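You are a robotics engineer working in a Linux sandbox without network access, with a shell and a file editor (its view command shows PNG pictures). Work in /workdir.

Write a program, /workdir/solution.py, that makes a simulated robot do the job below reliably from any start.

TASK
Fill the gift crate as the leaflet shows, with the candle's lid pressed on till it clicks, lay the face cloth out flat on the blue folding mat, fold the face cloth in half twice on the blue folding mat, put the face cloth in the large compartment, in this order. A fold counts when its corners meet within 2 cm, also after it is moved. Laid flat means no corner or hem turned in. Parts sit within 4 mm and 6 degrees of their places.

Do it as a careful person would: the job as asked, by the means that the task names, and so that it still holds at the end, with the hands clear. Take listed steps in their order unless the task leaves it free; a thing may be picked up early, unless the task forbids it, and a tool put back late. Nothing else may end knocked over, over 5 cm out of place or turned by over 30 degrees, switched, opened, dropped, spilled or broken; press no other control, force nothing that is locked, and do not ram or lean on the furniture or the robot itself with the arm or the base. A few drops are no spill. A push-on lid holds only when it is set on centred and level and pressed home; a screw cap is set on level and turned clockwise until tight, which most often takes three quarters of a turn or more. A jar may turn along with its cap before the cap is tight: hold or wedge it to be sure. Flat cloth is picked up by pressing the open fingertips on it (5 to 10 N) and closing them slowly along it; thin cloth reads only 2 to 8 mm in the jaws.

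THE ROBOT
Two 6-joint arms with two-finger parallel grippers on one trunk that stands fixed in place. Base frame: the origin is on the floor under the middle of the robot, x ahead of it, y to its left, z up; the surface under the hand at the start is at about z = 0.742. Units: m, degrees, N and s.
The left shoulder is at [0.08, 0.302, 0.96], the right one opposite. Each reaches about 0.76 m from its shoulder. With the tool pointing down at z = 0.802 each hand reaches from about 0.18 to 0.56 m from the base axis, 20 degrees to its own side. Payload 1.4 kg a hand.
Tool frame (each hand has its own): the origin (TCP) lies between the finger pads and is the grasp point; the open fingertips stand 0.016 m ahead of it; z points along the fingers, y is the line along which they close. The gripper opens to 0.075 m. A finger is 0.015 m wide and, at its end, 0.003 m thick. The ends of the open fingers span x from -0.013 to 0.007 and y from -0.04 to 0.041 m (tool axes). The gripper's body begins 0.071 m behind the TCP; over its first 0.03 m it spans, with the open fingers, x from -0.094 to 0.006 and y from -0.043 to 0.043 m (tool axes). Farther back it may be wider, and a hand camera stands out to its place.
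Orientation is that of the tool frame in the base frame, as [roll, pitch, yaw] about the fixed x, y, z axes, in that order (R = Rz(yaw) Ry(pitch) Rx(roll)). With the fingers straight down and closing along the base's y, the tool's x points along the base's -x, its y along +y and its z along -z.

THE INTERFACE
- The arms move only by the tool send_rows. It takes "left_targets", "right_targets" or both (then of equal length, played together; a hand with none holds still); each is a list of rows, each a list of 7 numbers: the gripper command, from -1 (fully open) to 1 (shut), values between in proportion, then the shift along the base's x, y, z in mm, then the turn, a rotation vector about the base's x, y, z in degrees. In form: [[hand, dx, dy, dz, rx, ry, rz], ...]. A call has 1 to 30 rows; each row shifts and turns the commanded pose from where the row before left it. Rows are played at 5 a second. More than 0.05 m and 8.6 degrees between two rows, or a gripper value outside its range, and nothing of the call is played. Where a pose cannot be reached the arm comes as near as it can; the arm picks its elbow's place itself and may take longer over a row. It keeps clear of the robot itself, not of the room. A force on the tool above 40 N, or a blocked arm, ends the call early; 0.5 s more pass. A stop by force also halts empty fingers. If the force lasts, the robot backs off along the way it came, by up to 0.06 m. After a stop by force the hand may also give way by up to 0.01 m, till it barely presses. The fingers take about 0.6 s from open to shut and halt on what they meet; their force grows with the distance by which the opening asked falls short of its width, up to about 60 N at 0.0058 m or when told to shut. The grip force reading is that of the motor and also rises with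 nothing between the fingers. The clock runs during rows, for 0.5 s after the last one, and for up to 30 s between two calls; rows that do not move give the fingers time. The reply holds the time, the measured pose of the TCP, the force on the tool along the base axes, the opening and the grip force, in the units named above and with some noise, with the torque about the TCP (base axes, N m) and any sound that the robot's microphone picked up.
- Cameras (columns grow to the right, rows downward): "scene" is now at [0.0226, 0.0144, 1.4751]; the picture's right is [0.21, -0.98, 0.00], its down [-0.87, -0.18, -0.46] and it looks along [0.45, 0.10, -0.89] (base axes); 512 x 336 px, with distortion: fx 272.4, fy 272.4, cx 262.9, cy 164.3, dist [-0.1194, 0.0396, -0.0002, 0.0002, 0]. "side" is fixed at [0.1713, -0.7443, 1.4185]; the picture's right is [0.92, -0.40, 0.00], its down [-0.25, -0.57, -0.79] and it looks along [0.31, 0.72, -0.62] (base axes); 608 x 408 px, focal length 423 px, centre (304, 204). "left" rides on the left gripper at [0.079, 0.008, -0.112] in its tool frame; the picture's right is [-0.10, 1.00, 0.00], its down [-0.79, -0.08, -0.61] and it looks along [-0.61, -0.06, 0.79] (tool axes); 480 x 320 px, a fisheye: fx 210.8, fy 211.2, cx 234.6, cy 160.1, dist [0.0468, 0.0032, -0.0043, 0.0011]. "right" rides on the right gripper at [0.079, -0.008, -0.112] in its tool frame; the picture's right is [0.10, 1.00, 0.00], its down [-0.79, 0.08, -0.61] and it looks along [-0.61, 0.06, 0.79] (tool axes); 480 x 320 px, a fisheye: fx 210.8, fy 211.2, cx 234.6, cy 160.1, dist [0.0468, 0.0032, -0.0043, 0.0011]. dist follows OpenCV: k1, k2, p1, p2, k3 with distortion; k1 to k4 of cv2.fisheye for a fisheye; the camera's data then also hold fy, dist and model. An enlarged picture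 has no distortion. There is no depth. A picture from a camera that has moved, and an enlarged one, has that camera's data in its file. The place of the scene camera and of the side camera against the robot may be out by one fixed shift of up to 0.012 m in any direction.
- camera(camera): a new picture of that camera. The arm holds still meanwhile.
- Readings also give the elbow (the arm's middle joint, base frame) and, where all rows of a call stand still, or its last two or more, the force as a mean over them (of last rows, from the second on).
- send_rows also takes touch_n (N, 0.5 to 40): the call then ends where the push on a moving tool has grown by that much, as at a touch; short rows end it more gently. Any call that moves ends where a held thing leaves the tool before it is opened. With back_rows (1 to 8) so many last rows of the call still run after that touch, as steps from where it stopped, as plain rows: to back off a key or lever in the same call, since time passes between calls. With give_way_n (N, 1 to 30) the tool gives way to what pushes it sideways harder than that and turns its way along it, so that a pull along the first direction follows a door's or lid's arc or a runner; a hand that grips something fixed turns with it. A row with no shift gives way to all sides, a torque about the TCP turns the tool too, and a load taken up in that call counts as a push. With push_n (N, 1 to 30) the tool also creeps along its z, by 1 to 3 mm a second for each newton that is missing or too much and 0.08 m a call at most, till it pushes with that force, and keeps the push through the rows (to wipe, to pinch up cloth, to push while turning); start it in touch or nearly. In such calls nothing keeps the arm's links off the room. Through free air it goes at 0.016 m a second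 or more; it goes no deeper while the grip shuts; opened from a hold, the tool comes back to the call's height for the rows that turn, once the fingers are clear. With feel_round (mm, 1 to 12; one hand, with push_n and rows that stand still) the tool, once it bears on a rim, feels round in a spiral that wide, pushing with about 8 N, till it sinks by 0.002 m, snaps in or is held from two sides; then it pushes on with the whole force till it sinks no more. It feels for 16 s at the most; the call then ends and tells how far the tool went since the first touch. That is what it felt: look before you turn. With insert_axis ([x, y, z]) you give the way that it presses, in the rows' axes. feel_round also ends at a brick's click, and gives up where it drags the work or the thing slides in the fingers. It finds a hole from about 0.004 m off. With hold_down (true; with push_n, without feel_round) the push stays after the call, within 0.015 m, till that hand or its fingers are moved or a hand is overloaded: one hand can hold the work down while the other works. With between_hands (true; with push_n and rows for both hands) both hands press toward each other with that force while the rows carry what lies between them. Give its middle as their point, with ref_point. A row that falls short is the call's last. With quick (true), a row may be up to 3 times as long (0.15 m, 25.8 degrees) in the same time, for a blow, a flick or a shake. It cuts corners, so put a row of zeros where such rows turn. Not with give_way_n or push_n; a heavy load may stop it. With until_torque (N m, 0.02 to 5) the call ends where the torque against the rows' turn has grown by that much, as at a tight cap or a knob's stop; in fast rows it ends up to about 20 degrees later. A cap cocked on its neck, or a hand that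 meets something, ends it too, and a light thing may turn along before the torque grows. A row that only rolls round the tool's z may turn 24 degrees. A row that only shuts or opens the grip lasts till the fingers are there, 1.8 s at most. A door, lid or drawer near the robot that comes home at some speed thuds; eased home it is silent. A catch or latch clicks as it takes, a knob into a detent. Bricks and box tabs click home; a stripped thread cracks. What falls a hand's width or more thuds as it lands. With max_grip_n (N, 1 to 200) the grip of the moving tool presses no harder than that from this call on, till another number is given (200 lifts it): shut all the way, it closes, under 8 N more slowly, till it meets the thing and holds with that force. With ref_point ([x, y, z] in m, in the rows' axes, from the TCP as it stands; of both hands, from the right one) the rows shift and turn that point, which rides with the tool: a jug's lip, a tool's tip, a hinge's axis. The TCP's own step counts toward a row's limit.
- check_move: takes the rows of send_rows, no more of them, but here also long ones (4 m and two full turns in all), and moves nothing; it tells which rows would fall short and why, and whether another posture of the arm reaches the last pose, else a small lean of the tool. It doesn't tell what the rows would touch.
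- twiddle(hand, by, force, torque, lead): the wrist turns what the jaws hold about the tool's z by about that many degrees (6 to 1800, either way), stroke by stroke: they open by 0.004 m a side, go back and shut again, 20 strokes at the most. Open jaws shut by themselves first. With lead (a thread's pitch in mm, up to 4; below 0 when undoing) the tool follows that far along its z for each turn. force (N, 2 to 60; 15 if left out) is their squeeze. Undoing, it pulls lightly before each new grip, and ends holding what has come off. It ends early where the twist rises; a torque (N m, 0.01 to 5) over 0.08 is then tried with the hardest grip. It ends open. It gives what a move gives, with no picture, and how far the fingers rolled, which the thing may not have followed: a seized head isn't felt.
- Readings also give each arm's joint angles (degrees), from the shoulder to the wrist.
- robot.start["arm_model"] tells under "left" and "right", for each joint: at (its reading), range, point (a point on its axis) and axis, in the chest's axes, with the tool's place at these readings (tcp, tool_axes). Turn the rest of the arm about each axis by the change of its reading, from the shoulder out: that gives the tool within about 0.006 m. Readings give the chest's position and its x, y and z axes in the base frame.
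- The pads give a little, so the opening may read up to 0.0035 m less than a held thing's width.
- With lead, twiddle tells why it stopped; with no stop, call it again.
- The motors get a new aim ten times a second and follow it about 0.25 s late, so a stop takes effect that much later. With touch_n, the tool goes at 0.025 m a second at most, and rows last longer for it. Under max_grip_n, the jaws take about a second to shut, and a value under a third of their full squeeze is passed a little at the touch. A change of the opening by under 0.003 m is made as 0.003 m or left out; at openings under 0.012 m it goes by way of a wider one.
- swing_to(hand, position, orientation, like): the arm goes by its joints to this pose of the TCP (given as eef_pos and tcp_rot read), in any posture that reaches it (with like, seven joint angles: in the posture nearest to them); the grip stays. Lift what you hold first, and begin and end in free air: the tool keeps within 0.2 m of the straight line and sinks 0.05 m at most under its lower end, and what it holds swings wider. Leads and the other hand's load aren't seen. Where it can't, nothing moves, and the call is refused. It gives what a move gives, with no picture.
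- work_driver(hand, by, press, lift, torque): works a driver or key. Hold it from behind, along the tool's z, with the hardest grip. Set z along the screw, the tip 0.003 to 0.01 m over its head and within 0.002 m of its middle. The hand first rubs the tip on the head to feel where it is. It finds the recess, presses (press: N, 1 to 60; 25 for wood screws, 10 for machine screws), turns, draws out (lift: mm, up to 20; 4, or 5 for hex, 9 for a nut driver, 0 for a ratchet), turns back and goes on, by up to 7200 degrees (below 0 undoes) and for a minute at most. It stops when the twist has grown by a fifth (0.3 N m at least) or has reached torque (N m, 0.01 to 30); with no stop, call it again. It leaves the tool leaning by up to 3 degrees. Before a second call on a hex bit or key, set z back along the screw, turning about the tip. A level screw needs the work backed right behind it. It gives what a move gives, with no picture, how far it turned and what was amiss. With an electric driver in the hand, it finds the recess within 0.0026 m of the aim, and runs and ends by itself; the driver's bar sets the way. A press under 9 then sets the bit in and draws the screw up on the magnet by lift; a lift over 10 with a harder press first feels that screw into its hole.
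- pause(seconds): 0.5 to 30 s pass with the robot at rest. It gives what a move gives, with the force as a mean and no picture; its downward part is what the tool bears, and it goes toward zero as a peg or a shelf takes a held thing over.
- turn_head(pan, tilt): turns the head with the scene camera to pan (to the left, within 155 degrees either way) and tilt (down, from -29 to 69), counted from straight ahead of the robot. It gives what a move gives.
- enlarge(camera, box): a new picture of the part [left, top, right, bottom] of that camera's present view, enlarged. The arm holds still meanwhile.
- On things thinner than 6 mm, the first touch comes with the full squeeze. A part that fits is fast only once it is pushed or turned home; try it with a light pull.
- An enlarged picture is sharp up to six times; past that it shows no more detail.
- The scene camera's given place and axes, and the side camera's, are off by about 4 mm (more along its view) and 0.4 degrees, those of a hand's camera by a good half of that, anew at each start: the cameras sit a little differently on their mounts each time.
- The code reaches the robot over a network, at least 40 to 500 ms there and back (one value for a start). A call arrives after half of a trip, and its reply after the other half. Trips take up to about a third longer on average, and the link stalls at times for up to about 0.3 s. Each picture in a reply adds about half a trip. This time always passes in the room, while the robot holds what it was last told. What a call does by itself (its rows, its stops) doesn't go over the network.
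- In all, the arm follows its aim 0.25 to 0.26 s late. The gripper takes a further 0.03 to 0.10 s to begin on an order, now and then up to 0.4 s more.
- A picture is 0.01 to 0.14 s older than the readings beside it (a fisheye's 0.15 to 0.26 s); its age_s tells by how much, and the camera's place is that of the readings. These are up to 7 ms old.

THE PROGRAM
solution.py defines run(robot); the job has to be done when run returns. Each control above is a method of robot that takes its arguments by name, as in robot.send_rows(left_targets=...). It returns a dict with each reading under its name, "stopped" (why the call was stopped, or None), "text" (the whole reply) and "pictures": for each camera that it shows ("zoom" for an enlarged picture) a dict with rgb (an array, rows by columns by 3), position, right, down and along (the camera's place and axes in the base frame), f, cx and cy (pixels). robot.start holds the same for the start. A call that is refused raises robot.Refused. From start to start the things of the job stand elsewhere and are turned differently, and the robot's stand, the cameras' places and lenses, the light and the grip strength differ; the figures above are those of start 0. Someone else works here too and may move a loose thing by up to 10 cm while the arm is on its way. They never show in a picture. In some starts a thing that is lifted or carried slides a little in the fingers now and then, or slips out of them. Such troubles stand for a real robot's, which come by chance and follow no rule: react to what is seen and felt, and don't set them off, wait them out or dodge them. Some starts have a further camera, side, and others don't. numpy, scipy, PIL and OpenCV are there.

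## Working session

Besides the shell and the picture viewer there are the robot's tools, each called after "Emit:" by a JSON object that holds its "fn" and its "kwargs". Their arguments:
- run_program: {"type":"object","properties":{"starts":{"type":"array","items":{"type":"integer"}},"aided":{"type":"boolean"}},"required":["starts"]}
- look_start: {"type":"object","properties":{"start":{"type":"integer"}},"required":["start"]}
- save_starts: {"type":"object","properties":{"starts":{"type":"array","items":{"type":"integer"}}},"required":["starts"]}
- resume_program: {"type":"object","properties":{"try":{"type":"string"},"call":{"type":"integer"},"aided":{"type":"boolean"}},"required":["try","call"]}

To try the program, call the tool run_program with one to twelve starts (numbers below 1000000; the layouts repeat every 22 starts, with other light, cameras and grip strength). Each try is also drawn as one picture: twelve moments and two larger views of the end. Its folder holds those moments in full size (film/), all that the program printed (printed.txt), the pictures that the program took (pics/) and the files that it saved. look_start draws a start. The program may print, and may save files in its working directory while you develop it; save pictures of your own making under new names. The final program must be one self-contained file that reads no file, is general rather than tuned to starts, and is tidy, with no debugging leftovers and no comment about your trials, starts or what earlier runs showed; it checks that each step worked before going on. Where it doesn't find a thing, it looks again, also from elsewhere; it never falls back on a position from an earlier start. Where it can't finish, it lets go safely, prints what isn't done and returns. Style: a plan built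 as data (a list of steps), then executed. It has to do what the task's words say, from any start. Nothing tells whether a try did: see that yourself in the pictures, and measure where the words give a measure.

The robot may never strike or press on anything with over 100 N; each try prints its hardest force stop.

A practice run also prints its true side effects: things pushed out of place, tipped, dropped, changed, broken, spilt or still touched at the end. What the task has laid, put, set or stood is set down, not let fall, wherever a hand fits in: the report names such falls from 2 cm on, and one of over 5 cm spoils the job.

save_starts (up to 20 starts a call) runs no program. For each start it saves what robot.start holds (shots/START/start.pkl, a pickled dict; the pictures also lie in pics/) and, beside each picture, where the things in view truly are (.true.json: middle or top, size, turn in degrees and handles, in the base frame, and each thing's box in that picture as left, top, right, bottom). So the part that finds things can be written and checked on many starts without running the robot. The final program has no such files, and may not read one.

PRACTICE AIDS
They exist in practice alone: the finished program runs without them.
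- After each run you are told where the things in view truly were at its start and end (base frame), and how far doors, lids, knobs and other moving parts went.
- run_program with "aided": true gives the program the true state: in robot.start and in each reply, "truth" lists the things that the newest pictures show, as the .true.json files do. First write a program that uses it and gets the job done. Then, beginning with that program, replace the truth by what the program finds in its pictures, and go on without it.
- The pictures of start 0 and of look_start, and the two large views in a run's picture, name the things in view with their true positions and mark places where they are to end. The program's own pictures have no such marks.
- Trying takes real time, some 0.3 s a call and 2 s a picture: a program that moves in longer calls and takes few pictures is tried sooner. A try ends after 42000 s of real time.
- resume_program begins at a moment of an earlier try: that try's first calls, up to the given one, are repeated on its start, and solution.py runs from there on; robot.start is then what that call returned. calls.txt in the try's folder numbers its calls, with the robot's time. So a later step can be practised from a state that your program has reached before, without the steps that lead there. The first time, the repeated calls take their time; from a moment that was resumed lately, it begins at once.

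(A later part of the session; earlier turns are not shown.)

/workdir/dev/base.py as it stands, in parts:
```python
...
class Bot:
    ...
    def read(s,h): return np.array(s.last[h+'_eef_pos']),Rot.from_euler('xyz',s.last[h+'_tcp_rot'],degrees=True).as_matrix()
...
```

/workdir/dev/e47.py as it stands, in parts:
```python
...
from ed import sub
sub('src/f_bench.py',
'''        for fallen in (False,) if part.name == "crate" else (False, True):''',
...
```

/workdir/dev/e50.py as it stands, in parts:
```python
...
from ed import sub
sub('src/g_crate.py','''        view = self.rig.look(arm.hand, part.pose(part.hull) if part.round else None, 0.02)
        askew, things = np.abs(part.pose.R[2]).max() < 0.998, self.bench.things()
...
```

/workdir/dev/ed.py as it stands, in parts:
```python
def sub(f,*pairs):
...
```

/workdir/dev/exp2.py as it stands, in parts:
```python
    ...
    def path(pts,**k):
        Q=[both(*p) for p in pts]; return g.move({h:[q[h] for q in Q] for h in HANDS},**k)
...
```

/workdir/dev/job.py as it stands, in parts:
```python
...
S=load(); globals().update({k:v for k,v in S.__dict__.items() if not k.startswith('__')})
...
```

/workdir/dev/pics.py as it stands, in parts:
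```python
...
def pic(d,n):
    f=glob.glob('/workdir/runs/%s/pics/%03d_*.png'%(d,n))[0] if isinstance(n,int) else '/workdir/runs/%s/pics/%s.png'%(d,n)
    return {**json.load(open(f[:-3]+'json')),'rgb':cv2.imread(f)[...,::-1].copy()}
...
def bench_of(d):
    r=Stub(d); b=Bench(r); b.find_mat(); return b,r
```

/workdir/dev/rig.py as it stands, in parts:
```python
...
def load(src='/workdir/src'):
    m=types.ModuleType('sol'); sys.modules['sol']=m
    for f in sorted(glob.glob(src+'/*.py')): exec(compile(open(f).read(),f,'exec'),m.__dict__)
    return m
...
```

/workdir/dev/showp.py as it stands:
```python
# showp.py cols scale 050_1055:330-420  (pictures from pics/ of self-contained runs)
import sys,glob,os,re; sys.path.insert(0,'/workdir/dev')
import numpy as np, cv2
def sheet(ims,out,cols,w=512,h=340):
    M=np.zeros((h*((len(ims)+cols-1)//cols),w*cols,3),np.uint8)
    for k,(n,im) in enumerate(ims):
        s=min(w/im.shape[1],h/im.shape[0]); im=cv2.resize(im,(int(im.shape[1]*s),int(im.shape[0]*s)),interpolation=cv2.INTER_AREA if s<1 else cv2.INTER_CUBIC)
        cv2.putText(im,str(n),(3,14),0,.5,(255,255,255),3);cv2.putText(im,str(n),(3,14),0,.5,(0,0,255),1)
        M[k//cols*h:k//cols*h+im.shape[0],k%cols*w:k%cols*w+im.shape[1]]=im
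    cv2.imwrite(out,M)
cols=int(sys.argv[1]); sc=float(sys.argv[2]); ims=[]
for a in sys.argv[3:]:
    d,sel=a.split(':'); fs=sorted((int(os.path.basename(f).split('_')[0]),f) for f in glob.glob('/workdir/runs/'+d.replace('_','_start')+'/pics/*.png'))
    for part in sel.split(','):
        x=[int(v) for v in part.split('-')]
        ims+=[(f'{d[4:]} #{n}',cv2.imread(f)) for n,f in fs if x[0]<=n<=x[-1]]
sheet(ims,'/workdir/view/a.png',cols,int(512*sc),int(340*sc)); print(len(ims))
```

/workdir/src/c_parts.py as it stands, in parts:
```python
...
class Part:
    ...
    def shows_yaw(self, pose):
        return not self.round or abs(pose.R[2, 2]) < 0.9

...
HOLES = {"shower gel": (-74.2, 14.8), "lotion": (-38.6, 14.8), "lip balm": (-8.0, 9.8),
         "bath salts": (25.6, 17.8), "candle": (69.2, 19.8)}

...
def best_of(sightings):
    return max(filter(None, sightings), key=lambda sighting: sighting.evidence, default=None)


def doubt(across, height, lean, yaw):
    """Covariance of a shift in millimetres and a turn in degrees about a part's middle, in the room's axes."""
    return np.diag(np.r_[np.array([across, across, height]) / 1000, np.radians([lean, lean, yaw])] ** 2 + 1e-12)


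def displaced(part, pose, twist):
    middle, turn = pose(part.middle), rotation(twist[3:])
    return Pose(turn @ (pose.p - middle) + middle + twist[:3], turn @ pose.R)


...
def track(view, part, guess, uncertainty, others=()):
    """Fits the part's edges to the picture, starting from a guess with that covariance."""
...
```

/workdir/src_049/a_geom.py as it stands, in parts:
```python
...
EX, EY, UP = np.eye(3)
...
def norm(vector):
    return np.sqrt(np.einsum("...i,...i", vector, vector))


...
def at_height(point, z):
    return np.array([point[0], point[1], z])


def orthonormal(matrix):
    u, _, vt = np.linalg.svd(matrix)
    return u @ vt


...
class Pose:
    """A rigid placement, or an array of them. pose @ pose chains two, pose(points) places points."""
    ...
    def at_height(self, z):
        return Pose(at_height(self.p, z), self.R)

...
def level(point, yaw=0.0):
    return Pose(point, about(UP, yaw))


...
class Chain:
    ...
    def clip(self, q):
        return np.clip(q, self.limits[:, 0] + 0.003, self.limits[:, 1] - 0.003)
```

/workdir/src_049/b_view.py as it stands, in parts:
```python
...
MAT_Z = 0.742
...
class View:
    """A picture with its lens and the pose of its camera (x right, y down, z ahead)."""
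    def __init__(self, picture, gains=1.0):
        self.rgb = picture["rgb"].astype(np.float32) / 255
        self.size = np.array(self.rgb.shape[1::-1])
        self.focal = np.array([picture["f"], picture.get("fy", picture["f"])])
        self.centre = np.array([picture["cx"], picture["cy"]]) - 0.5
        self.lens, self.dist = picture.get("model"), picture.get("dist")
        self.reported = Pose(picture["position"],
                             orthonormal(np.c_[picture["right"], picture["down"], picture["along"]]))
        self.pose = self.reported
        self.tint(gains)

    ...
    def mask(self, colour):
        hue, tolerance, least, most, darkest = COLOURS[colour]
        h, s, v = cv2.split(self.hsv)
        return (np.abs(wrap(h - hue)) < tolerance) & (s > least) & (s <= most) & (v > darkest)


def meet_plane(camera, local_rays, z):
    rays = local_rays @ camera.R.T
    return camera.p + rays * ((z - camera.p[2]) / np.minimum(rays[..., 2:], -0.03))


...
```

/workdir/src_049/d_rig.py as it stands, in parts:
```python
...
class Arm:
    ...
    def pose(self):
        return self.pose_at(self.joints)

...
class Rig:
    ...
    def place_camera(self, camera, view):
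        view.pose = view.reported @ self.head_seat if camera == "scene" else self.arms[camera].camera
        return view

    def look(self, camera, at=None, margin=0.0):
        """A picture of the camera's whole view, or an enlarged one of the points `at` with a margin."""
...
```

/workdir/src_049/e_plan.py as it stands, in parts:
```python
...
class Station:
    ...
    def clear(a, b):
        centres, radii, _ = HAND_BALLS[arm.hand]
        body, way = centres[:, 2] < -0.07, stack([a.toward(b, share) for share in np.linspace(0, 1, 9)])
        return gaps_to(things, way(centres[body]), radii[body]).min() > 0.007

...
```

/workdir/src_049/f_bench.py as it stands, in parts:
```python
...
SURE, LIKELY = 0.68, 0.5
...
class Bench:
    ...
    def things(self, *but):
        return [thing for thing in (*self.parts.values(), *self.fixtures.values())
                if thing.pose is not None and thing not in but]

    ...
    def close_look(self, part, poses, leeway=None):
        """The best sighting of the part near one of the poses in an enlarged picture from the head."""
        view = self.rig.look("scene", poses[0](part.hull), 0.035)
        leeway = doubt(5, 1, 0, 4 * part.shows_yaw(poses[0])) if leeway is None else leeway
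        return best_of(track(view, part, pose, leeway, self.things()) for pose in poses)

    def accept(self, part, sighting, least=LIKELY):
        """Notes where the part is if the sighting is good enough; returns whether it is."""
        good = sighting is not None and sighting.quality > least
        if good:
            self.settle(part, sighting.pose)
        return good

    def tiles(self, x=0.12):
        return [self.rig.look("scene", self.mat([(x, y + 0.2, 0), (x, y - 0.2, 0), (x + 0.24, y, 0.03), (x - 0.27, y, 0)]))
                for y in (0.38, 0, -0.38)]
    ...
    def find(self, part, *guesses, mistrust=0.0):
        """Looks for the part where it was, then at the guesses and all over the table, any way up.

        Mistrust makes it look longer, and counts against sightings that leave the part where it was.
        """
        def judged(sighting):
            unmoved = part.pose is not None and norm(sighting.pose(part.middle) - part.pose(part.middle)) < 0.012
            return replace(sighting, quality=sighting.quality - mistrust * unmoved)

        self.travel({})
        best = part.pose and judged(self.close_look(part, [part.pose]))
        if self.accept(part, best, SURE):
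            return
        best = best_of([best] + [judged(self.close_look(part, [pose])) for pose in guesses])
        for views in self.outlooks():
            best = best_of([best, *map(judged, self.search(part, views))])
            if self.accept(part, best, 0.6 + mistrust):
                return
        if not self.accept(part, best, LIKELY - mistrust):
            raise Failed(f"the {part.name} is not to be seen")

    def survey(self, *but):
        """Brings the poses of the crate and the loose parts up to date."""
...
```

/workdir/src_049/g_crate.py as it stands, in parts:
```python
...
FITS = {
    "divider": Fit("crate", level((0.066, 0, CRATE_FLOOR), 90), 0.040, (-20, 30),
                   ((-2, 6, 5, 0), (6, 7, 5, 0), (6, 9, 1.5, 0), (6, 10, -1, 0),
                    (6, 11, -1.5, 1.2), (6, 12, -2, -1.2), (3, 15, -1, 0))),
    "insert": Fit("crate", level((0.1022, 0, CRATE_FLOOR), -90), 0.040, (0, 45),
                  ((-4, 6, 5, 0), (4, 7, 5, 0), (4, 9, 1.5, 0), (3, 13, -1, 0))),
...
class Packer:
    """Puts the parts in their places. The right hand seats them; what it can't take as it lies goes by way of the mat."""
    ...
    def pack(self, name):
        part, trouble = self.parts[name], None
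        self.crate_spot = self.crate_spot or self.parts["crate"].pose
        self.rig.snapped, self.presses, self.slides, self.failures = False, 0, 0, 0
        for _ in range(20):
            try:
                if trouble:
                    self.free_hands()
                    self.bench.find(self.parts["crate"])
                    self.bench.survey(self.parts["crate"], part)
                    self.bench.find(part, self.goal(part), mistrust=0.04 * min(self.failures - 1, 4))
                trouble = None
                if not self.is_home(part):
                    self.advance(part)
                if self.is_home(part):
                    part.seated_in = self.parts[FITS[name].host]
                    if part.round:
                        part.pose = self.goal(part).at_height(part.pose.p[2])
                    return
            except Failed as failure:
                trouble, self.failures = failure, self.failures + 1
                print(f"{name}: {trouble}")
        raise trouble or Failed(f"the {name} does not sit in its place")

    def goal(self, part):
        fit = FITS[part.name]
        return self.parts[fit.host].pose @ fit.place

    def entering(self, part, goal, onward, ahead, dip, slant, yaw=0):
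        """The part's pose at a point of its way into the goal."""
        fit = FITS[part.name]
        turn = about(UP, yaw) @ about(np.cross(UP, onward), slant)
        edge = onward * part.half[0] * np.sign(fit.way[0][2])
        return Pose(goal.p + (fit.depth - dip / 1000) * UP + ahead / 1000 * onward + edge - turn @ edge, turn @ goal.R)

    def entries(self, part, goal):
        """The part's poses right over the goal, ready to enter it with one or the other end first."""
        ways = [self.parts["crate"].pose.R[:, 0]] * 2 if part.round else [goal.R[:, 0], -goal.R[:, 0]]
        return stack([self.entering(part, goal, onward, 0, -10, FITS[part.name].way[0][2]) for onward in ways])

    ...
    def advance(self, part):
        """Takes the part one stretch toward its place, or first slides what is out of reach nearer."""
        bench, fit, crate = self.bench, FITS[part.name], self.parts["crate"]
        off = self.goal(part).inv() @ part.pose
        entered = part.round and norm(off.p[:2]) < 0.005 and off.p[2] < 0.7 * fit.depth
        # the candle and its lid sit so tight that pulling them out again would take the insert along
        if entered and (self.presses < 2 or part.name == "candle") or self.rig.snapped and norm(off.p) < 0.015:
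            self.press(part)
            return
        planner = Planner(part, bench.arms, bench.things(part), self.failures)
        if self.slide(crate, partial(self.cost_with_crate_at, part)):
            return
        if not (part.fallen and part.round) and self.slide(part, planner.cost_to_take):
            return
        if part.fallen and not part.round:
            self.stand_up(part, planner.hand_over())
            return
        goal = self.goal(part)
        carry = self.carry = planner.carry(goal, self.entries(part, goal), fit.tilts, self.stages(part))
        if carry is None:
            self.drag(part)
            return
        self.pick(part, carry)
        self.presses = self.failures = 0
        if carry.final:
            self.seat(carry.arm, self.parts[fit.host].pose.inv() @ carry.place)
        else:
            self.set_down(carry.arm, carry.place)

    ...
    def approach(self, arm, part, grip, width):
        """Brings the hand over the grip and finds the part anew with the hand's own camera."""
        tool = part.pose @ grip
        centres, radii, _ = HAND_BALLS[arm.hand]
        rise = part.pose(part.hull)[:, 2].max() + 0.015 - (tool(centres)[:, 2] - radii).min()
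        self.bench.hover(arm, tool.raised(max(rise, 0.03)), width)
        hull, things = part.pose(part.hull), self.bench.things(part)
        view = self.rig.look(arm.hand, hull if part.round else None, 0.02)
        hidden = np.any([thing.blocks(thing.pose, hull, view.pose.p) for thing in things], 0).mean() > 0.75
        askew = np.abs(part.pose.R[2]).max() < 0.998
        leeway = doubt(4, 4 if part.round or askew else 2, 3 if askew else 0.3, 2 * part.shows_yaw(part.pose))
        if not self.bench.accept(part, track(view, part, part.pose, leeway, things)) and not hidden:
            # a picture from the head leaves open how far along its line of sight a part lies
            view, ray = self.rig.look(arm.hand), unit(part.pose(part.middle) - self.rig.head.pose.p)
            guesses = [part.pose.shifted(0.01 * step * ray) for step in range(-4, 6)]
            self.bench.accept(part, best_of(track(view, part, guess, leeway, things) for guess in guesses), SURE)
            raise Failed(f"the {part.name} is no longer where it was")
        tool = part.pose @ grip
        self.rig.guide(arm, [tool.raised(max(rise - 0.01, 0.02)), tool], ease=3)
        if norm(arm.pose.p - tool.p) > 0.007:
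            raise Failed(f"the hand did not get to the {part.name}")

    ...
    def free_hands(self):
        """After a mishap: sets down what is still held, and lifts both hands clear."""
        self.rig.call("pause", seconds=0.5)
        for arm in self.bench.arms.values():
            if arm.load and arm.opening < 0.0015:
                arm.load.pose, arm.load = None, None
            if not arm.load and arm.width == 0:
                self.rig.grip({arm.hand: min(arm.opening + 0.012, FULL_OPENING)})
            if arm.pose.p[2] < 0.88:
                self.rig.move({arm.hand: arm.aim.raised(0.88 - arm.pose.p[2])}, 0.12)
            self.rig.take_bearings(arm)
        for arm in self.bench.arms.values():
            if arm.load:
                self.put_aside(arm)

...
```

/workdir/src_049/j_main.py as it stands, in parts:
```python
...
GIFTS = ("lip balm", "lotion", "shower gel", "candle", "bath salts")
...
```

View /workdir/view/a.png

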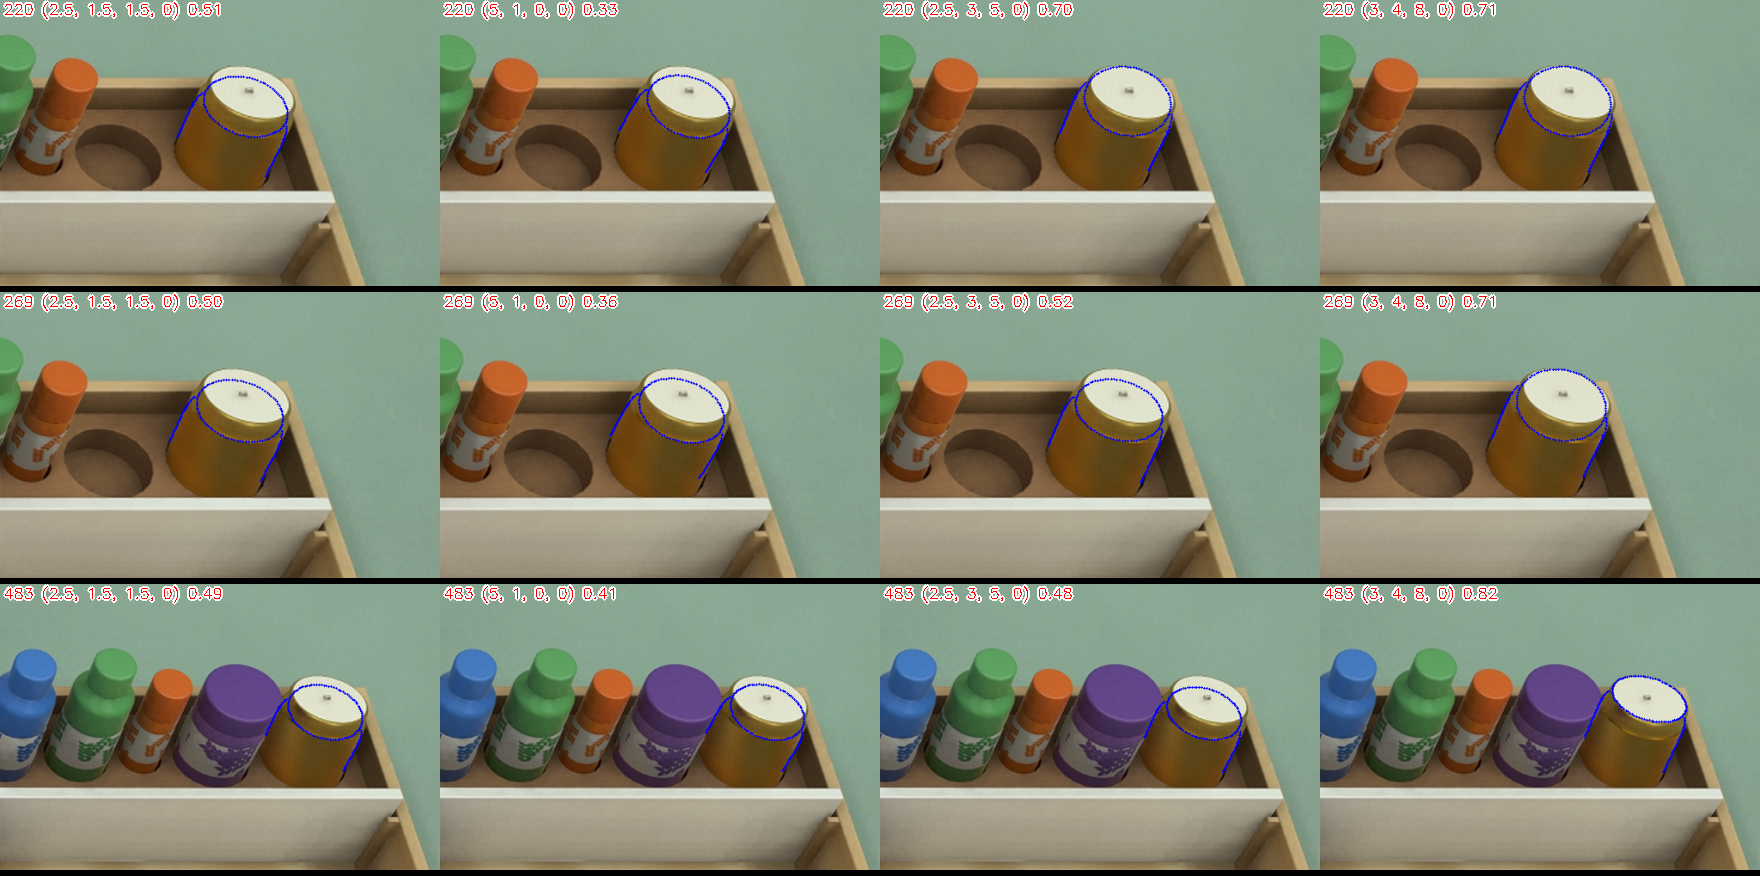

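```bash
cd /workdir && cat > /tmp/e1.py <<'E'
import sys; sys.path.insert(0,'dev')
from ed import sub
sub('src/f_bench.py',
'''        leeway = doubt(5, 1, 0, 4 * part.shows_yaw(poses[0])) if leeway is None else leeway
        return best_of(track(view, part, pose, leeway, self.things()) for pose in poses)
''','''        leeway = doubt(5, 1, 0, 4 * part.shows_yaw(poses[0])) if leeway is None else leeway
        return best_of(track(view, part, pose, leeway + doubt(0, 2, 3, 0) * pose.askew, self.things()) for pose in poses)
''',
'''            return replace(sighting, quality=sighting.quality - mistrust * unmoved)
''','''            return replace(sighting, quality=sighting.quality - mistrust * (unmoved or sighting.quality < LIKELY))
''',
'''        best = best_of([best] + [judged(self.close_look(part, [pose])) for pose in guesses])
''','''        best = best_of([best, guesses and judged(self.close_look(part, guesses))])
''')
sub('src/g_crate.py',
'''self.bench.find(part, self.goal(part), mistrust''','''self.bench.find(part, *self.seats(part), mistrust''',
'''    def entries(self, part, goal):''','''    def seats(self, part):
        """The part's pose in its place, and those in which a round part may be wedged there."""
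        fit, goal = FITS[part.name], self.goal(part)
        ways = map(direction, range(0, 360, 60) if part.round else ())
        return [goal] + [self.entering(part, goal, way, 0, 800 * fit.depth, 0.6 * fit.way[0][2]) for way in ways]

    def entries(self, part, goal):''',
'''            goal = self.goal(part)
            guesses, lean = ([guesses[0].at_height(goal.p[2])], 0) if part.seated_in else ([goal, part.pose], 1.5)
''','''            seats = self.seats(part)
            guesses, lean = ([guesses[0].at_height(seats[0].p[2])], 0) if part.seated_in else (seats + [part.pose], 1.5)
''',
'''        askew = np.abs(part.pose.R[2]).max() < 0.998
''','''        askew = part.pose.askew
''')
E
python3 /tmp/e1.py; grep -n "def lean" -B2 -A6 src/a_geom.py
```

```text
126-
127-    @property
128:    def lean(self):
129-        return np.degrees(np.arccos(np.clip(self.R[2, 2], -1, 1)))
130-
131-
132-def level(point, yaw=0.0):
133-    return Pose(point, about(UP, yaw))
134-
```

```bash
cd /workdir && cat > /tmp/e2.py <<'E'
import sys; sys.path.insert(0,'dev')
from ed import sub
sub('src/a_geom.py','''        return np.degrees(np.arccos(np.clip(self.R[2, 2], -1, 1)))

''','''        return np.degrees(np.arccos(np.clip(self.R[2, 2], -1, 1)))

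    @property
    def askew(self):
        """Whether none of its axes is plumb."""
        return np.abs(self.R[2]).max() < 0.998

''')
E
python3 /tmp/e2.py; cd dev; cat > t4.py <<'E'
from pics import *
import time
def one(d):
    b,r=bench_of(d); P=b.parts; pk=Packer(b)
    fs=sorted((int(os.path.basename(f).split('_')[0]),f) for f in glob.glob('/workdir/runs/%s/pics/*_zoom.json'%d))
    fs=[n for n,f in fs if json.load(open(f))['position'][2]>1.3][:160]
    V=lambda n:b.rig.place_camera('scene',View(pic(d,n),b.rig.gains['scene']))
    def aim(n,z):
        j=pic(d,n); v=View.__new__(View); 
        R=np.c_[j['right'],j['down'],j['along']]; cam=Pose(j['position'],orthonormal(R))@b.rig.head_seat; h,w=j['rgb'].shape[:2]
        ray=np.array([(w/2-j['cx'])/j['f'],(h/2-j['cy'])/j['f'],1]); return meet_plane(cam,ray,z), w/j['f']
    P['crate'].pose=level(at_height(b.mat.p+(0,-.295,0),.74))
    for a,m,n in zip(fs,fs[1:],fs[2:]):
        if n-a>4: continue
        (pa,wa),(pm,wm),(pn,wn)=aim(a,.763),aim(m,.759),aim(n,.79)
        if not(norm(pa-P['crate'].pose.p)<.09 and wa>.4 and .25<wm<.45 and wn<.3 and .06<pm[0]-pa[0]<.14): continue
        for q in P.values(): q.pose=q.pose if q.name=='crate' else None; q.seated_in=None
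        s=track(V(a),P['crate'],level(at_height(pa,.74)),doubt(12,0,0,2)); s=track(V(a),P['crate'],s.pose,doubt(3,0,0,1))
        if s.quality<.55: continue
        P['crate'].pose=s.pose; P['divider'].pose=pk.goal(P['divider'])
        P['insert'].pose=track(V(m),P['insert'],pk.goal(P['insert']),doubt(2.5,0,0,1),b.things()).pose
        name=min(GIFTS,key=lambda g:norm((pk.goal(P[g]).p-pn)[:2])); c=P[name]
        for g in GIFTS[:GIFTS.index(name)]: P[g].pose=pk.goal(P[g])
        v=V(n); out=[]
        if name=='candle' and v.mask('purple').mean()>.01: name='lid'; c=P[name]; P['candle'].pose=pk.goal(P['candle']); P['bath salts'].pose=pk.goal(P['bath salts'])
        t=time.time(); S=[track(v,c,g,doubt(2.5,1.5,1.5,0)+doubt(0,2,3,0)*g.askew,b.things()) for g in pk.seats(c)]; goal=pk.goal(c)
        f=lambda s:'q %.2f n %d z %4.1f lean %4.1f'%(s.quality,s.points,1000*(s.pose(c.middle)-goal(c.middle))[2],s.pose.lean)
        w=best_of(S[1:]); print(d[9:],n,name[:6].ljust(6),f(S[0]),'|',f(w),'WEDGED' if best_of(S) is not S[0] and w.pose.lean>3.5 else '',flush=True)
for d in sys.argv[1:]: one(d)
E
(python3 t4.py $(cd ../runs; ls -d 050_*) > /tmp/a.txt 2>&1 &  python3 t4.py $(cd ../runs; ls -d 049_*) > /tmp/b.txt 2>&1; wait); cat /tmp/a.txt /tmp/b.txt | wc -l; grep -h WEDGED /tmp/a.txt /tmp/b.txt; head -20 /tmp/a.txt
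```

```text
143
1051 173 shower q 0.82 n 177 z  1.4 lean  0.1 | q 0.81 n 185 z  9.3 lean  3.7 WEDGED
1055 220 candle q 0.50 n 159 z  1.4 lean  3.1 | q 0.91 n 169 z  5.8 lean 11.3 WEDGED
1043 179 lotion q 0.79 n 184 z  1.4 lean  0.2 | q 0.77 n 194 z  9.6 lean  4.4 WEDGED
1046 147 lip ba q 0.75 n 214 z  0.2 lean  0.3 | q 0.60 n 226 z  6.2 lean 11.7 
1046 178 lotion q 0.89 n 183 z  1.6 lean  0.2 | q 0.90 n 191 z  5.0 lean  0.6 
1046 208 shower q 0.90 n 184 z  1.1 lean  0.2 | q 0.89 n 190 z  6.9 lean  1.2 
1046 238 candle q 0.93 n 157 z  0.1 lean  1.7 | q 0.94 n 161 z  2.1 lean  2.0 
1046 267 bath s q 0.78 n 267 z  1.7 lean  0.7 | q 0.81 n 271 z  4.1 lean  0.6 
1046 328 lid    q 0.77 n 157 z  1.8 lean  2.2 | q 0.78 n 157 z  3.9 lean  2.1 
1047 156 lip ba q 0.80 n 214 z -0.0 lean  0.3 | q 0.83 n 216 z  1.8 lean  0.5 
1047 190 lotion q 0.88 n 185 z  1.2 lean  0.2 | q 0.88 n 189 z  4.2 lean  0.7 
1047 220 shower q 0.88 n 181 z  1.6 lean  0.3 | q 0.88 n 186 z  7.7 lean  1.5 
1047 252 candle q 0.92 n 159 z  1.0 lean  2.2 | q 0.93 n 164 z  3.5 lean  2.6 
1047 281 bath s q 0.81 n 253 z  1.5 lean  0.7 | q 0.82 n 261 z  5.3 lean  0.7 
1047 465 lid    q 0.75 n 162 z  2.2 lean  2.1 | q 0.76 n 161 z  4.3 lean  1.8 
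1048 129 lip ba q 0.79 n 214 z  0.2 lean  0.3 | q 0.79 n 218 z  2.4 lean  0.3 
1048 161 lotion q 0.78 n 184 z  1.2 lean  0.1 | q 0.81 n 190 z  5.0 lean  0.6 
1048 194 shower q 0.83 n 181 z  1.2 lean  0.3 | q 0.86 n 184 z  7.6 lean  1.3 
1048 254 candle q 0.93 n 157 z  0.4 lean  1.8 | q 0.94 n 161 z  2.7 lean  2.1 
1048 287 bath s q 0.75 n 259 z  1.3 lean  0.8 | q 0.75 n 266 z  5.0 lean  0.5 
1048 325 lid    q 0.75 n 159 z  1.8 lean  2.3 | q 0.77 n 158 z  4.1 lean  2.0 
1049 114 lip ba q 0.80 n 214 z  0.1 lean  0.3 | q 0.80 n 218 z  2.1 lean  0.4 
1049 150 lotion q 0.85 n 183 z  1.4 lean  0.0 | q 0.86 n 191 z  7.4 lean  1.0 
```

```bash
cd /workdir && cp src_049/f_bench.py src_049/g_crate.py src_049/a_geom.py src/ && cat > /tmp/e1.py <<'E'
import sys; sys.path.insert(0,'dev')
from ed import sub
sub('src/f_bench.py',
'''        """The best sighting of the part near one of the poses in an enlarged picture from the head."""
        view = self.rig.look("scene", poses[0](part.hull), 0.035)
        leeway = doubt(5, 1, 0, 4 * part.shows_yaw(poses[0])) if leeway is None else leeway
        return best_of(track(view, part, pose, leeway, self.things()) for pose in poses)
''','''        """The best sighting of the part near one of the poses in an enlarged picture from the head.

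        A round part that does not show well in a seat may be wedged there at a slant.
        """
        view, things = self.rig.look("scene", poses[0](part.hull), 0.035), self.things()
        leeway = doubt(5, 1, 0, 4 * part.shows_yaw(poses[0])) if leeway is None else leeway
        best = best_of(track(view, part, pose, leeway, things) for pose in poses)
        if not part.round or best.quality > SURE or poses[0](part.hull)[:, 2].min() < MAT_Z + 0.01:
            return best
        slants = [displaced(part, poses[0], np.r_[0.004 * (UP + way), np.radians(10) * np.cross(UP, way)])
                  for way in map(direction, range(0, 360, 60))]
        wedged = best_of(track(view, part, pose, doubt(2.5, 2.5, 3.5, 0), things) for pose in slants)
        return wedged if wedged.quality > max(best.quality + 0.12, SURE) else best
''',
'''            return replace(sighting, quality=sighting.quality - mistrust * unmoved)
''','''            return replace(sighting, quality=sighting.quality - mistrust * (unmoved or sighting.quality < LIKELY))
''')
E
python3 /tmp/e1.py; cd dev; python3 - <<'E'
s=open('t4.py').read()
i=s.index("        t=time.time(); S=")
s=s[:i]+'''        goal=pk.goal(c); b.rig.look=lambda *a:v; s0=track(v,c,goal,doubt(2.5,1.5,1.5,0),b.things()); s1=b.close_look(c,[goal],doubt(2.5,1.5,1.5,0)); s2=b.close_look(c,[goal])
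        f=lambda s:'q %.2f n %d z %4.1f lean %4.1f'%(s.quality,s.points,1000*(s.pose(c.middle)-goal(c.middle))[2],s.pose.lean)
        print(d[9:],n,name[:6].ljust(6),f(s0),'|',f(s1),'|',f(s2),'LOW' if min(s0.quality,s2.quality)<.68 else '',flush=True)
for d in sys.argv[1:]: one(d)
'''
open('t4.py','w').write(s)
E
(python3 t4.py $(cd ../runs; ls -d 050_*) > /tmp/a.txt 2>&1 &  python3 t4.py $(cd ../runs; ls -d 049_*) > /tmp/b.txt 2>&1; wait); cat /tmp/a.txt /tmp/b.txt | wc -l; grep -h -E "LOW|Error" /tmp/a.txt /tmp/b.txt
```

```text
143
1050 379 lid    q 0.74 n 160 z  2.2 lean  2.0 | q 0.74 n 160 z  2.2 lean  2.0 | q 0.63 n 162 z  1.0 lean  0.0 LOW
1053 450 lid    q 0.72 n 162 z  1.8 lean  2.1 | q 0.72 n 162 z  1.8 lean  2.1 | q 0.62 n 163 z  1.1 lean  0.0 LOW
1054 470 lid    q 0.75 n 179 z  2.2 lean  2.4 | q 0.75 n 179 z  2.2 lean  2.4 | q 0.68 n 179 z  1.4 lean  0.0 LOW
1055 220 candle q 0.50 n 159 z  1.4 lean  3.1 | q 0.91 n 168 z  5.3 lean 11.3 | q 0.91 n 168 z  5.3 lean 11.3 LOW
1057 287 lid    q 0.72 n 161 z  1.8 lean  1.7 | q 0.72 n 161 z  1.8 lean  1.7 | q 0.64 n 161 z  1.1 lean  0.0 LOW
1034 291 lid    q 0.74 n 181 z  2.3 lean  2.2 | q 0.74 n 181 z  2.3 lean  2.2 | q 0.66 n 181 z  1.3 lean  0.0 LOW
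1041 361 lid    q 0.74 n 165 z  1.8 lean  2.0 | q 0.74 n 165 z  1.8 lean  2.0 | q 0.64 n 166 z  1.4 lean  0.0 LOW
1042 281 lid    q 0.77 n 179 z  1.8 lean  2.3 | q 0.77 n 179 z  1.8 lean  2.3 | q 0.67 n 179 z  1.3 lean  0.0 LOW
1043 315 lid    q 0.77 n 176 z  2.4 lean  2.1 | q 0.77 n 176 z  2.4 lean  2.1 | q 0.66 n 176 z  2.0 lean  0.0 LOW
```

```bash
cd /workdir && cat > /tmp/e1.py <<'E'
import sys; sys.path.insert(0,'dev')
from ed import sub
sub('src/g_crate.py',
'''                    self.free_hands()
                    self.bench.find(self.parts["crate"])
                    self.bench.survey(self.parts["crate"], part)
                    self.bench.find(part, self.goal(part), mistrust=0.04 * min(self.failures - 1, 4))
''','''                    self.recover(part)
''',
'''    def goal(self, part):
''','''    def recover(self, part):
        """After a mishap: frees the hands and finds everything anew. A candle that no longer sits ready for its lid is seated again."""
        bench, crate, host = self.bench, self.parts["crate"], self.parts[FITS[part.name].host]
        self.free_hands()
        bench.find(crate)
        bench.survey(crate, part)
        bench.find(part, self.goal(part), mistrust=0.04 * min(self.failures - 1, 4))
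        if host.round and norm(part.pose.p - host.pose.p) > 0.06:
            bench.find(host)
            host.seated_in = None
            self.pack(host.name)

    def goal(self, part):
''',
'''        """After a mishap: sets down what is still held, and lifts both hands clear."""''','''        """Sets down what is still held, and lifts both hands clear."""''')
E
python3 /tmp/e1.py; ls runs/050_start1047/pics/*.png | xargs -n1 basename | sort -n | awk -F_ '$1>=281 && $1<=470' | sed 's/.png//' | tr '\n' ' '
```

```text
281_zoom 283_zoom 289_zoom 290_zoom 291_zoom 292_zoom 293_zoom 294_zoom 295_zoom 296_zoom 297_zoom 299_zoom 305_zoom 307_zoom 313_zoom 315_zoom 320_zoom 324_zoom 328_zoom 333_zoom 337_zoom 342_zoom 347_zoom 348_zoom 349_zoom 350_zoom 351_zoom 353_zoom 358_zoom 362_zoom 367_zoom 368_zoom 369_zoom 370_zoom 371_zoom 373_zoom 378_zoom 382_zoom 387_zoom 388_zoom 389_zoom 390_zoom 391_zoom 393_zoom 397_zoom 402_zoom 407_zoom 408_zoom 409_zoom 410_zoom 411_zoom 413_zoom 417_zoom 422_zoom 427_zoom 428_zoom 429_zoom 430_zoom 431_zoom 432_zoom 433_zoom 434_zoom 435_zoom 436_zoom 437_zoom 438_zoom 439_zoom 440_zoom 442_zoom 446_zoom 448_zoom 450_zoom 452_zoom 457_zoom 463_zoom 464_zoom 465_zoom 466_zoom 467_scene 468_zoom 470_left 
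```

```bash
cd /workdir && sed -n 1,215p src/e_plan.py
```

```text
# ---------------------------------------------------------------- planning

TIP = np.array([0.003, 0.0, 0.0145])
TRUNK_X, TRUNK_Z = 0.168, 0.9

# sections of a finger in the tool's axes, in millimetres: z, front x, back x, thickness
FINGER = ((14.5, 6, -3, 2.5), (9, 7, -8.5, 4), (4, 7, -13, 5), (-3, 7, -20, 6), (-11, 7, -27, 8),
          (-20, 9, -36, 11), (-30, 11, -46, 17), (-40, 14, -60, 24), (-55, 18, -88, 31))


def hand_balls(hand):
    """Balls that cover the shut hand: their centres, their radii, and how they move as the jaws open."""
    balls = [(x, side * thick / 2, z, thick / 2, side / 2) for z, front, back, thick in FINGER
             for x in np.linspace(back + thick / 2.5, front - thick / 2.5, 5) for side in (-1, 1)]
    balls += [(-44 + 40 * np.cos(angle), 38 * np.sin(angle), -81, 10, 0) for angle in np.arange(14) * np.pi / 7]
    balls += [(-44, 0, z, 34, 0) for z in (-105, -145, -185)] + [(x, 0, -126, 9, 0) for x in (10, 35, 60)]
    balls += [(84, y - 8 * SIDE[hand], -124, 15, 0) for y in (-7, 7)]
    balls = np.array(balls, float)
    centres = balls[:, :3] / 1000
    return centres, balls[:, 3] / 1000 + 0.025 * np.maximum(norm(centres) - 0.03, 0), balls[:, 4:] * EY


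HAND_BALLS = {hand: hand_balls(hand) for hand in HANDS}


def gaps_to(things, points, radii):
    """How far each ball is from the nearest of the things, up to 0.03."""
    radii = np.broadcast_to(radii, points.shape[:-1])
    gaps = np.full(radii.shape, 0.03)
    for thing in things:
        near = (np.abs(thing.pose.local(points) - thing.middle) - thing.half).max(-1) < radii + 0.03
        gaps[near] = np.minimum(gaps[near], thing.distance(points[near]) - radii[near])
    return gaps


def hand_clearance(arm, poses, widths, things):
    """For each tool pose, the least gap of the fingers to the things, and of the rest of the hand also to table and trunk."""
    centres, radii, opens = HAND_BALLS[arm.hand]
    points = poses(centres + np.reshape(widths, (-1, 1, 1)) * opens)
    gaps, ends = gaps_to(things, points, radii), centres[:, 2] > -0.025
    x, z = points[..., 0] - arm.errors[9], points[..., 2]
    room = np.minimum(z - MAT_Z, np.maximum(x - TRUNK_X, z - TRUNK_Z)) - radii
    return gaps[:, ends].min(1), np.minimum(gaps, room)[:, ~ends].min(1)


def hand_gaps(poses):
    """For each pair of tool poses, given by hand, how near the two hands come to each other."""
    left, right = (poses[hand](HAND_BALLS[hand][0]) for hand in HANDS)
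    return (norm(left[:, :, None] - right[:, None]) - HAND_BALLS["left"][1][:, None] - HAND_BALLS["right"][1]).min((1, 2))


def awkwardness(arm, poses, widths, things, rise):
    """A cost for each tool pose: infinite where the arm can't hold it and rise from it, or the hand has no room."""
    margin = np.minimum(arm.margin(poses), arm.margin(poses.raised(rise)))
    costs, fine = np.full(len(margin), np.inf), margin > 0.3
    if fine.any():
        poses = poses[fine]
        fingers, body = hand_clearance(arm, poses, np.broadcast_to(widths, fine.shape)[fine], things)
        twist = np.abs(arm.chain.inverse(poses)[0] - arm.chain.limits.mean(1))[:, 4:].sum(1)
        costs[fine] = np.where((fingers > -0.001) & (body > -0.002), 0, np.inf) + 0.25 * twist ** 2 + (
            np.exp(-margin[fine, None] / (4, 16)).sum(1) * 2 + 4 * np.exp(-fingers / 0.002) + 6 * np.exp(-body / 0.006))
    return costs


def fingertips_at(point, heading, tilt, roll=0.0):
    """The tool's pose with the fingertips at the point, set forward so that the pads bear right above it."""
    axes = attitude(heading, tilt, roll)
    return Pose(point + 0.00019 * np.clip(tilt - 21, -34, 34) * direction(heading) - axes @ TIP, axes)


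@dataclass
class Hold:
    """The tool's pose and tilt in a part's frame, the width between the jaws, and how much wider they may open."""
    tool: Pose
    tilt: float
    width: float
    spare: float
    cost: float


def hold_at(point, heading, tilt, width, spare, cost):
    """A hold from lengths in millimetres."""
    return Hold(fingertips_at(np.array(point) / 1000, heading, tilt), tilt, width / 1000, spare / 1000,
                cost + ((tilt - 15) / 40) ** 2)


# where round parts may be taken: height of the fingertips, width there, and a cost for a poor grip
GRIPS = {"shower gel": ((70.5, 18.6, 0.6), (46, 28, 0), (36, 28, 0.3)),
         "lotion": ((70.5, 18.6, 0.6), (46, 28, 0), (36, 28, 0.3)),
         "lip balm": ((58, 18, 0.6), (50, 18, 0), (36, 18, 0.3)),
         "bath salts": ((53, 34, 0.8), (47, 34, 0), (34, 34, 0.3)),
         "candle": ((38, 35.2, 3), (28, 38, 0.6), (24, 38, 0)),
         "lid": ((6.5, 39.2, 1.5), (4, 39.2, 0))}

# where shut fingertips take hold of a part to slide it over the table, how far it may be slid, and how far they bear down
HOOKS = {"crate": ([(-0.106, 0, 0.030), (-0.106, 0.075, 0.030)], 0.042, 0.0),
         "insert": ([(x / 1000, 0, 0.020) for x, radius in HOLES.values() if radius > 12], 0.12, 0.0),
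         "lid": (np.array([(8, 0, 13), (2, 12, 13), (2, -12, 13), (0, 0, 13), (-8, 0, 13), (-14, 0, 13)]) / 1000, 0.06, 0.012)}


def hooks_of(part):
    """A fallen divider or insert is pushed by one of its ends, a fallen round part is drawn by its upper side."""
    if not part.fallen:
        return HOOKS.get(part.name, ([], 0, 0))
    if not part.round:
        return [part.middle + side * 0.106 * EX for side in (-1, 1)], 0.12, 0.004
    top = part.half[0] * unit(at_height(part.pose.R[2], 0))
    return [part.middle * along + about(UP, turn) @ top for along in (1, 0.5, 1.5) for turn in (-45, 0, 45)], 0.06, 0.008


def roll_of(part):
    """By how many degrees, in quarter turns, the part has rolled over about its length."""
    return 90 * round(np.degrees(np.arctan2(*part.pose.R[2, 1:])) / 90)


def end_holds(part, roll):
    """Holds from above near the ends of a long box that has rolled over so far."""
    turn = about(EX, -roll)
    top, width = Pose(part.middle + turn[:, 2] * part.half, turn), 2000 * abs(turn[:, 1] @ part.half)
    holds = [hold_at((x, 0, -deep), heading, tilt, width, spare, ((abs(x) - 55) / 20) ** 2 + (6 - deep) / 5 + (20 - spare) / 4)
             for x in (-80, -65, -50, -35, 35, 50, 65, 80) for deep in (4, 11) for heading in (0, 180)
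             for tilt in range(-10, 61, 10) for spare in (12, 20)]
    return [replace(hold, tool=top @ hold.tool) for hold in holds]


FACE_HOLDS = [hold_at((x, 0, 34), 0, tilt, 6, 22, ((x + 35) / 15) ** 2) for x in range(-50, 41, 15) for tilt in range(-40, 51, 10)]


def lowest_tip(tool, width):
    return tool(TIP)[2] - abs(tool.R[2, 1]) * width / 2


def holds_of(part):
    """The ways to hold the part, and the turns that leave it looking the same."""
    tilts = range(-10, 71, 5)
    if part.round:
        tilts = range(-175, 181, 5) if part.fallen else tilts
        holds = [hold_at((0, 0, z), 0, tilt, width, 16, cost) for z, width, cost in GRIPS[part.name] for tilt in tilts]
        return holds, range(0, 360, 10)
    if part.fallen:
        holds = end_holds(part, roll_of(part))
        return [hold for hold in holds if lowest_tip(part.pose @ hold.tool, hold.width + hold.spare) > TABLE_Z - 0.003], (0,)
    if part.name == "divider":
        return FACE_HOLDS, (0, 180)
    webs, tilts = ((-56.4, 12, 1.5), (-8, 32, 0), (46.4, 11, 1)), np.r_[0:30:5, 30:56:2.5]
    return ([hold_at((x, 0, 16), heading, tilt, width, 14, cost)
             for x, width, cost in webs for heading in (-90, 90) for tilt in tilts[tilts <= 45]]
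            + [hold_at((x, 0, 12), heading, tilt, 52, 18, (x / 70) ** 2)
               for x in range(-75, 76, 25) for heading in (0, 180) for tilt in tilts]), (0,)


@dataclass
class Carry:
    """One carry of a part: the arm, its hold, the tool's pose in the part's frame, and where the part goes."""
    arm: Arm
    hold: Hold
    grip: Pose
    place: Pose
    final: bool


class Planner:
    """Rates the ways to take and place one part among the other things. After failed tries it favours other holds."""

    def __init__(self, part, arms, things, failures=0):
        self.part, self.arms, self.things = part, arms, things
        holds, turns = holds_of(part)
        centres, radii, _ = HAND_BALLS["right"]
        self.holds = [hold for hold in holds if (part.distance(part.pose(hold.tool(centres))) > radii)[centres[:, 2] < -0.07].all()]
        self.grips = (stack([level((0, 0, 0), turn) for turn in turns] * len(self.holds))
                      @ stack([hold.tool for hold in self.holds for _ in turns]))
        self.tilts = np.array([hold.tilt for hold in self.holds])
        self.widths, self.spares, self.costs = np.repeat(
            [(hold.width, hold.spare, hold.cost / 2) for hold in self.holds], len(turns), 0).T
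        self.costs += np.clip(failures - 1, 0, 3) * (np.random.default_rng(failures).random(len(self.costs)) < 0.93)

    def rate(self, hand, pose, entries=None):
        """For each hold, the least cost and the grip that has it, with the part at the pose.

        A pose in a seat comes with the two poses from which the part enters it, with one or the other end first.
        """
        even = np.abs((pose @ self.grips).R[:, 2, 1]) < (0.12 if self.part.round else 0.7)
        arm, grips, widths, costs = self.arms[hand], self.grips[even], self.widths[even], np.where(even, self.costs, np.inf)
        if entries is None:
            costs[even] += awkwardness(arm, pose @ grips, widths + self.spares[even], self.things, 0.02)
        else:
            tools = entries[np.int_(grips.R[:, 0, 0] <= 0)] @ grips
            costs[even] += (awkwardness(arm, pose @ grips, widths + 0.004, self.things, 0)
                            + awkwardness(arm, tools, widths, self.things, 0.012) + np.clip(14 - arm.margin(tools), 0, 9) / 2)
        costs = costs.reshape(len(self.holds), -1)
        return costs.min(1), self.grips[np.arange(len(costs)) * costs.shape[1] + costs.argmin(1)]

    def cost_to_take(self, pose):
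        return min(self.rate(hand, pose)[0].min() for hand in HANDS)

    def carry(self, goal, entries, tilts, stages):
        """The first carry on the cheapest way to the goal, or None.

        The part may be retaken at the stages; its last hold should be tilted within the given span.
        """
        poses = [self.part.pose] + stages
        rated = [{hand: self.rate(hand, pose) for hand in HANDS} for pose in poses]
        seat = self.rate("right", goal, entries)
        seat[0][:] += 2 * np.abs(self.tilts - np.clip(self.tilts, *tilts))
        best = [(np.inf, None)] * len(poses)
        for i in list(range(len(poses))) * 2 + [0]:
            ends = [(hand, poses[j], rated[j][hand], best[j][0] + 2)
                    for j in range(1, len(poses)) for hand in HANDS if j != i]
            for hand, pose, (costs, grips), onward in [("right", goal, seat, 0.0)] + ends:
                totals = rated[i][hand][0] + costs + onward
                k = totals.argmin()
                if totals[k] < best[i][0]:
                    grip = rated[i][hand][1][k]
```

```bash
cd /workdir && python3 dev/showp.py 5 0.55 050_1047:333-342,353-362,373-382,393-402,413-422,442-457
```

```text
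21
```

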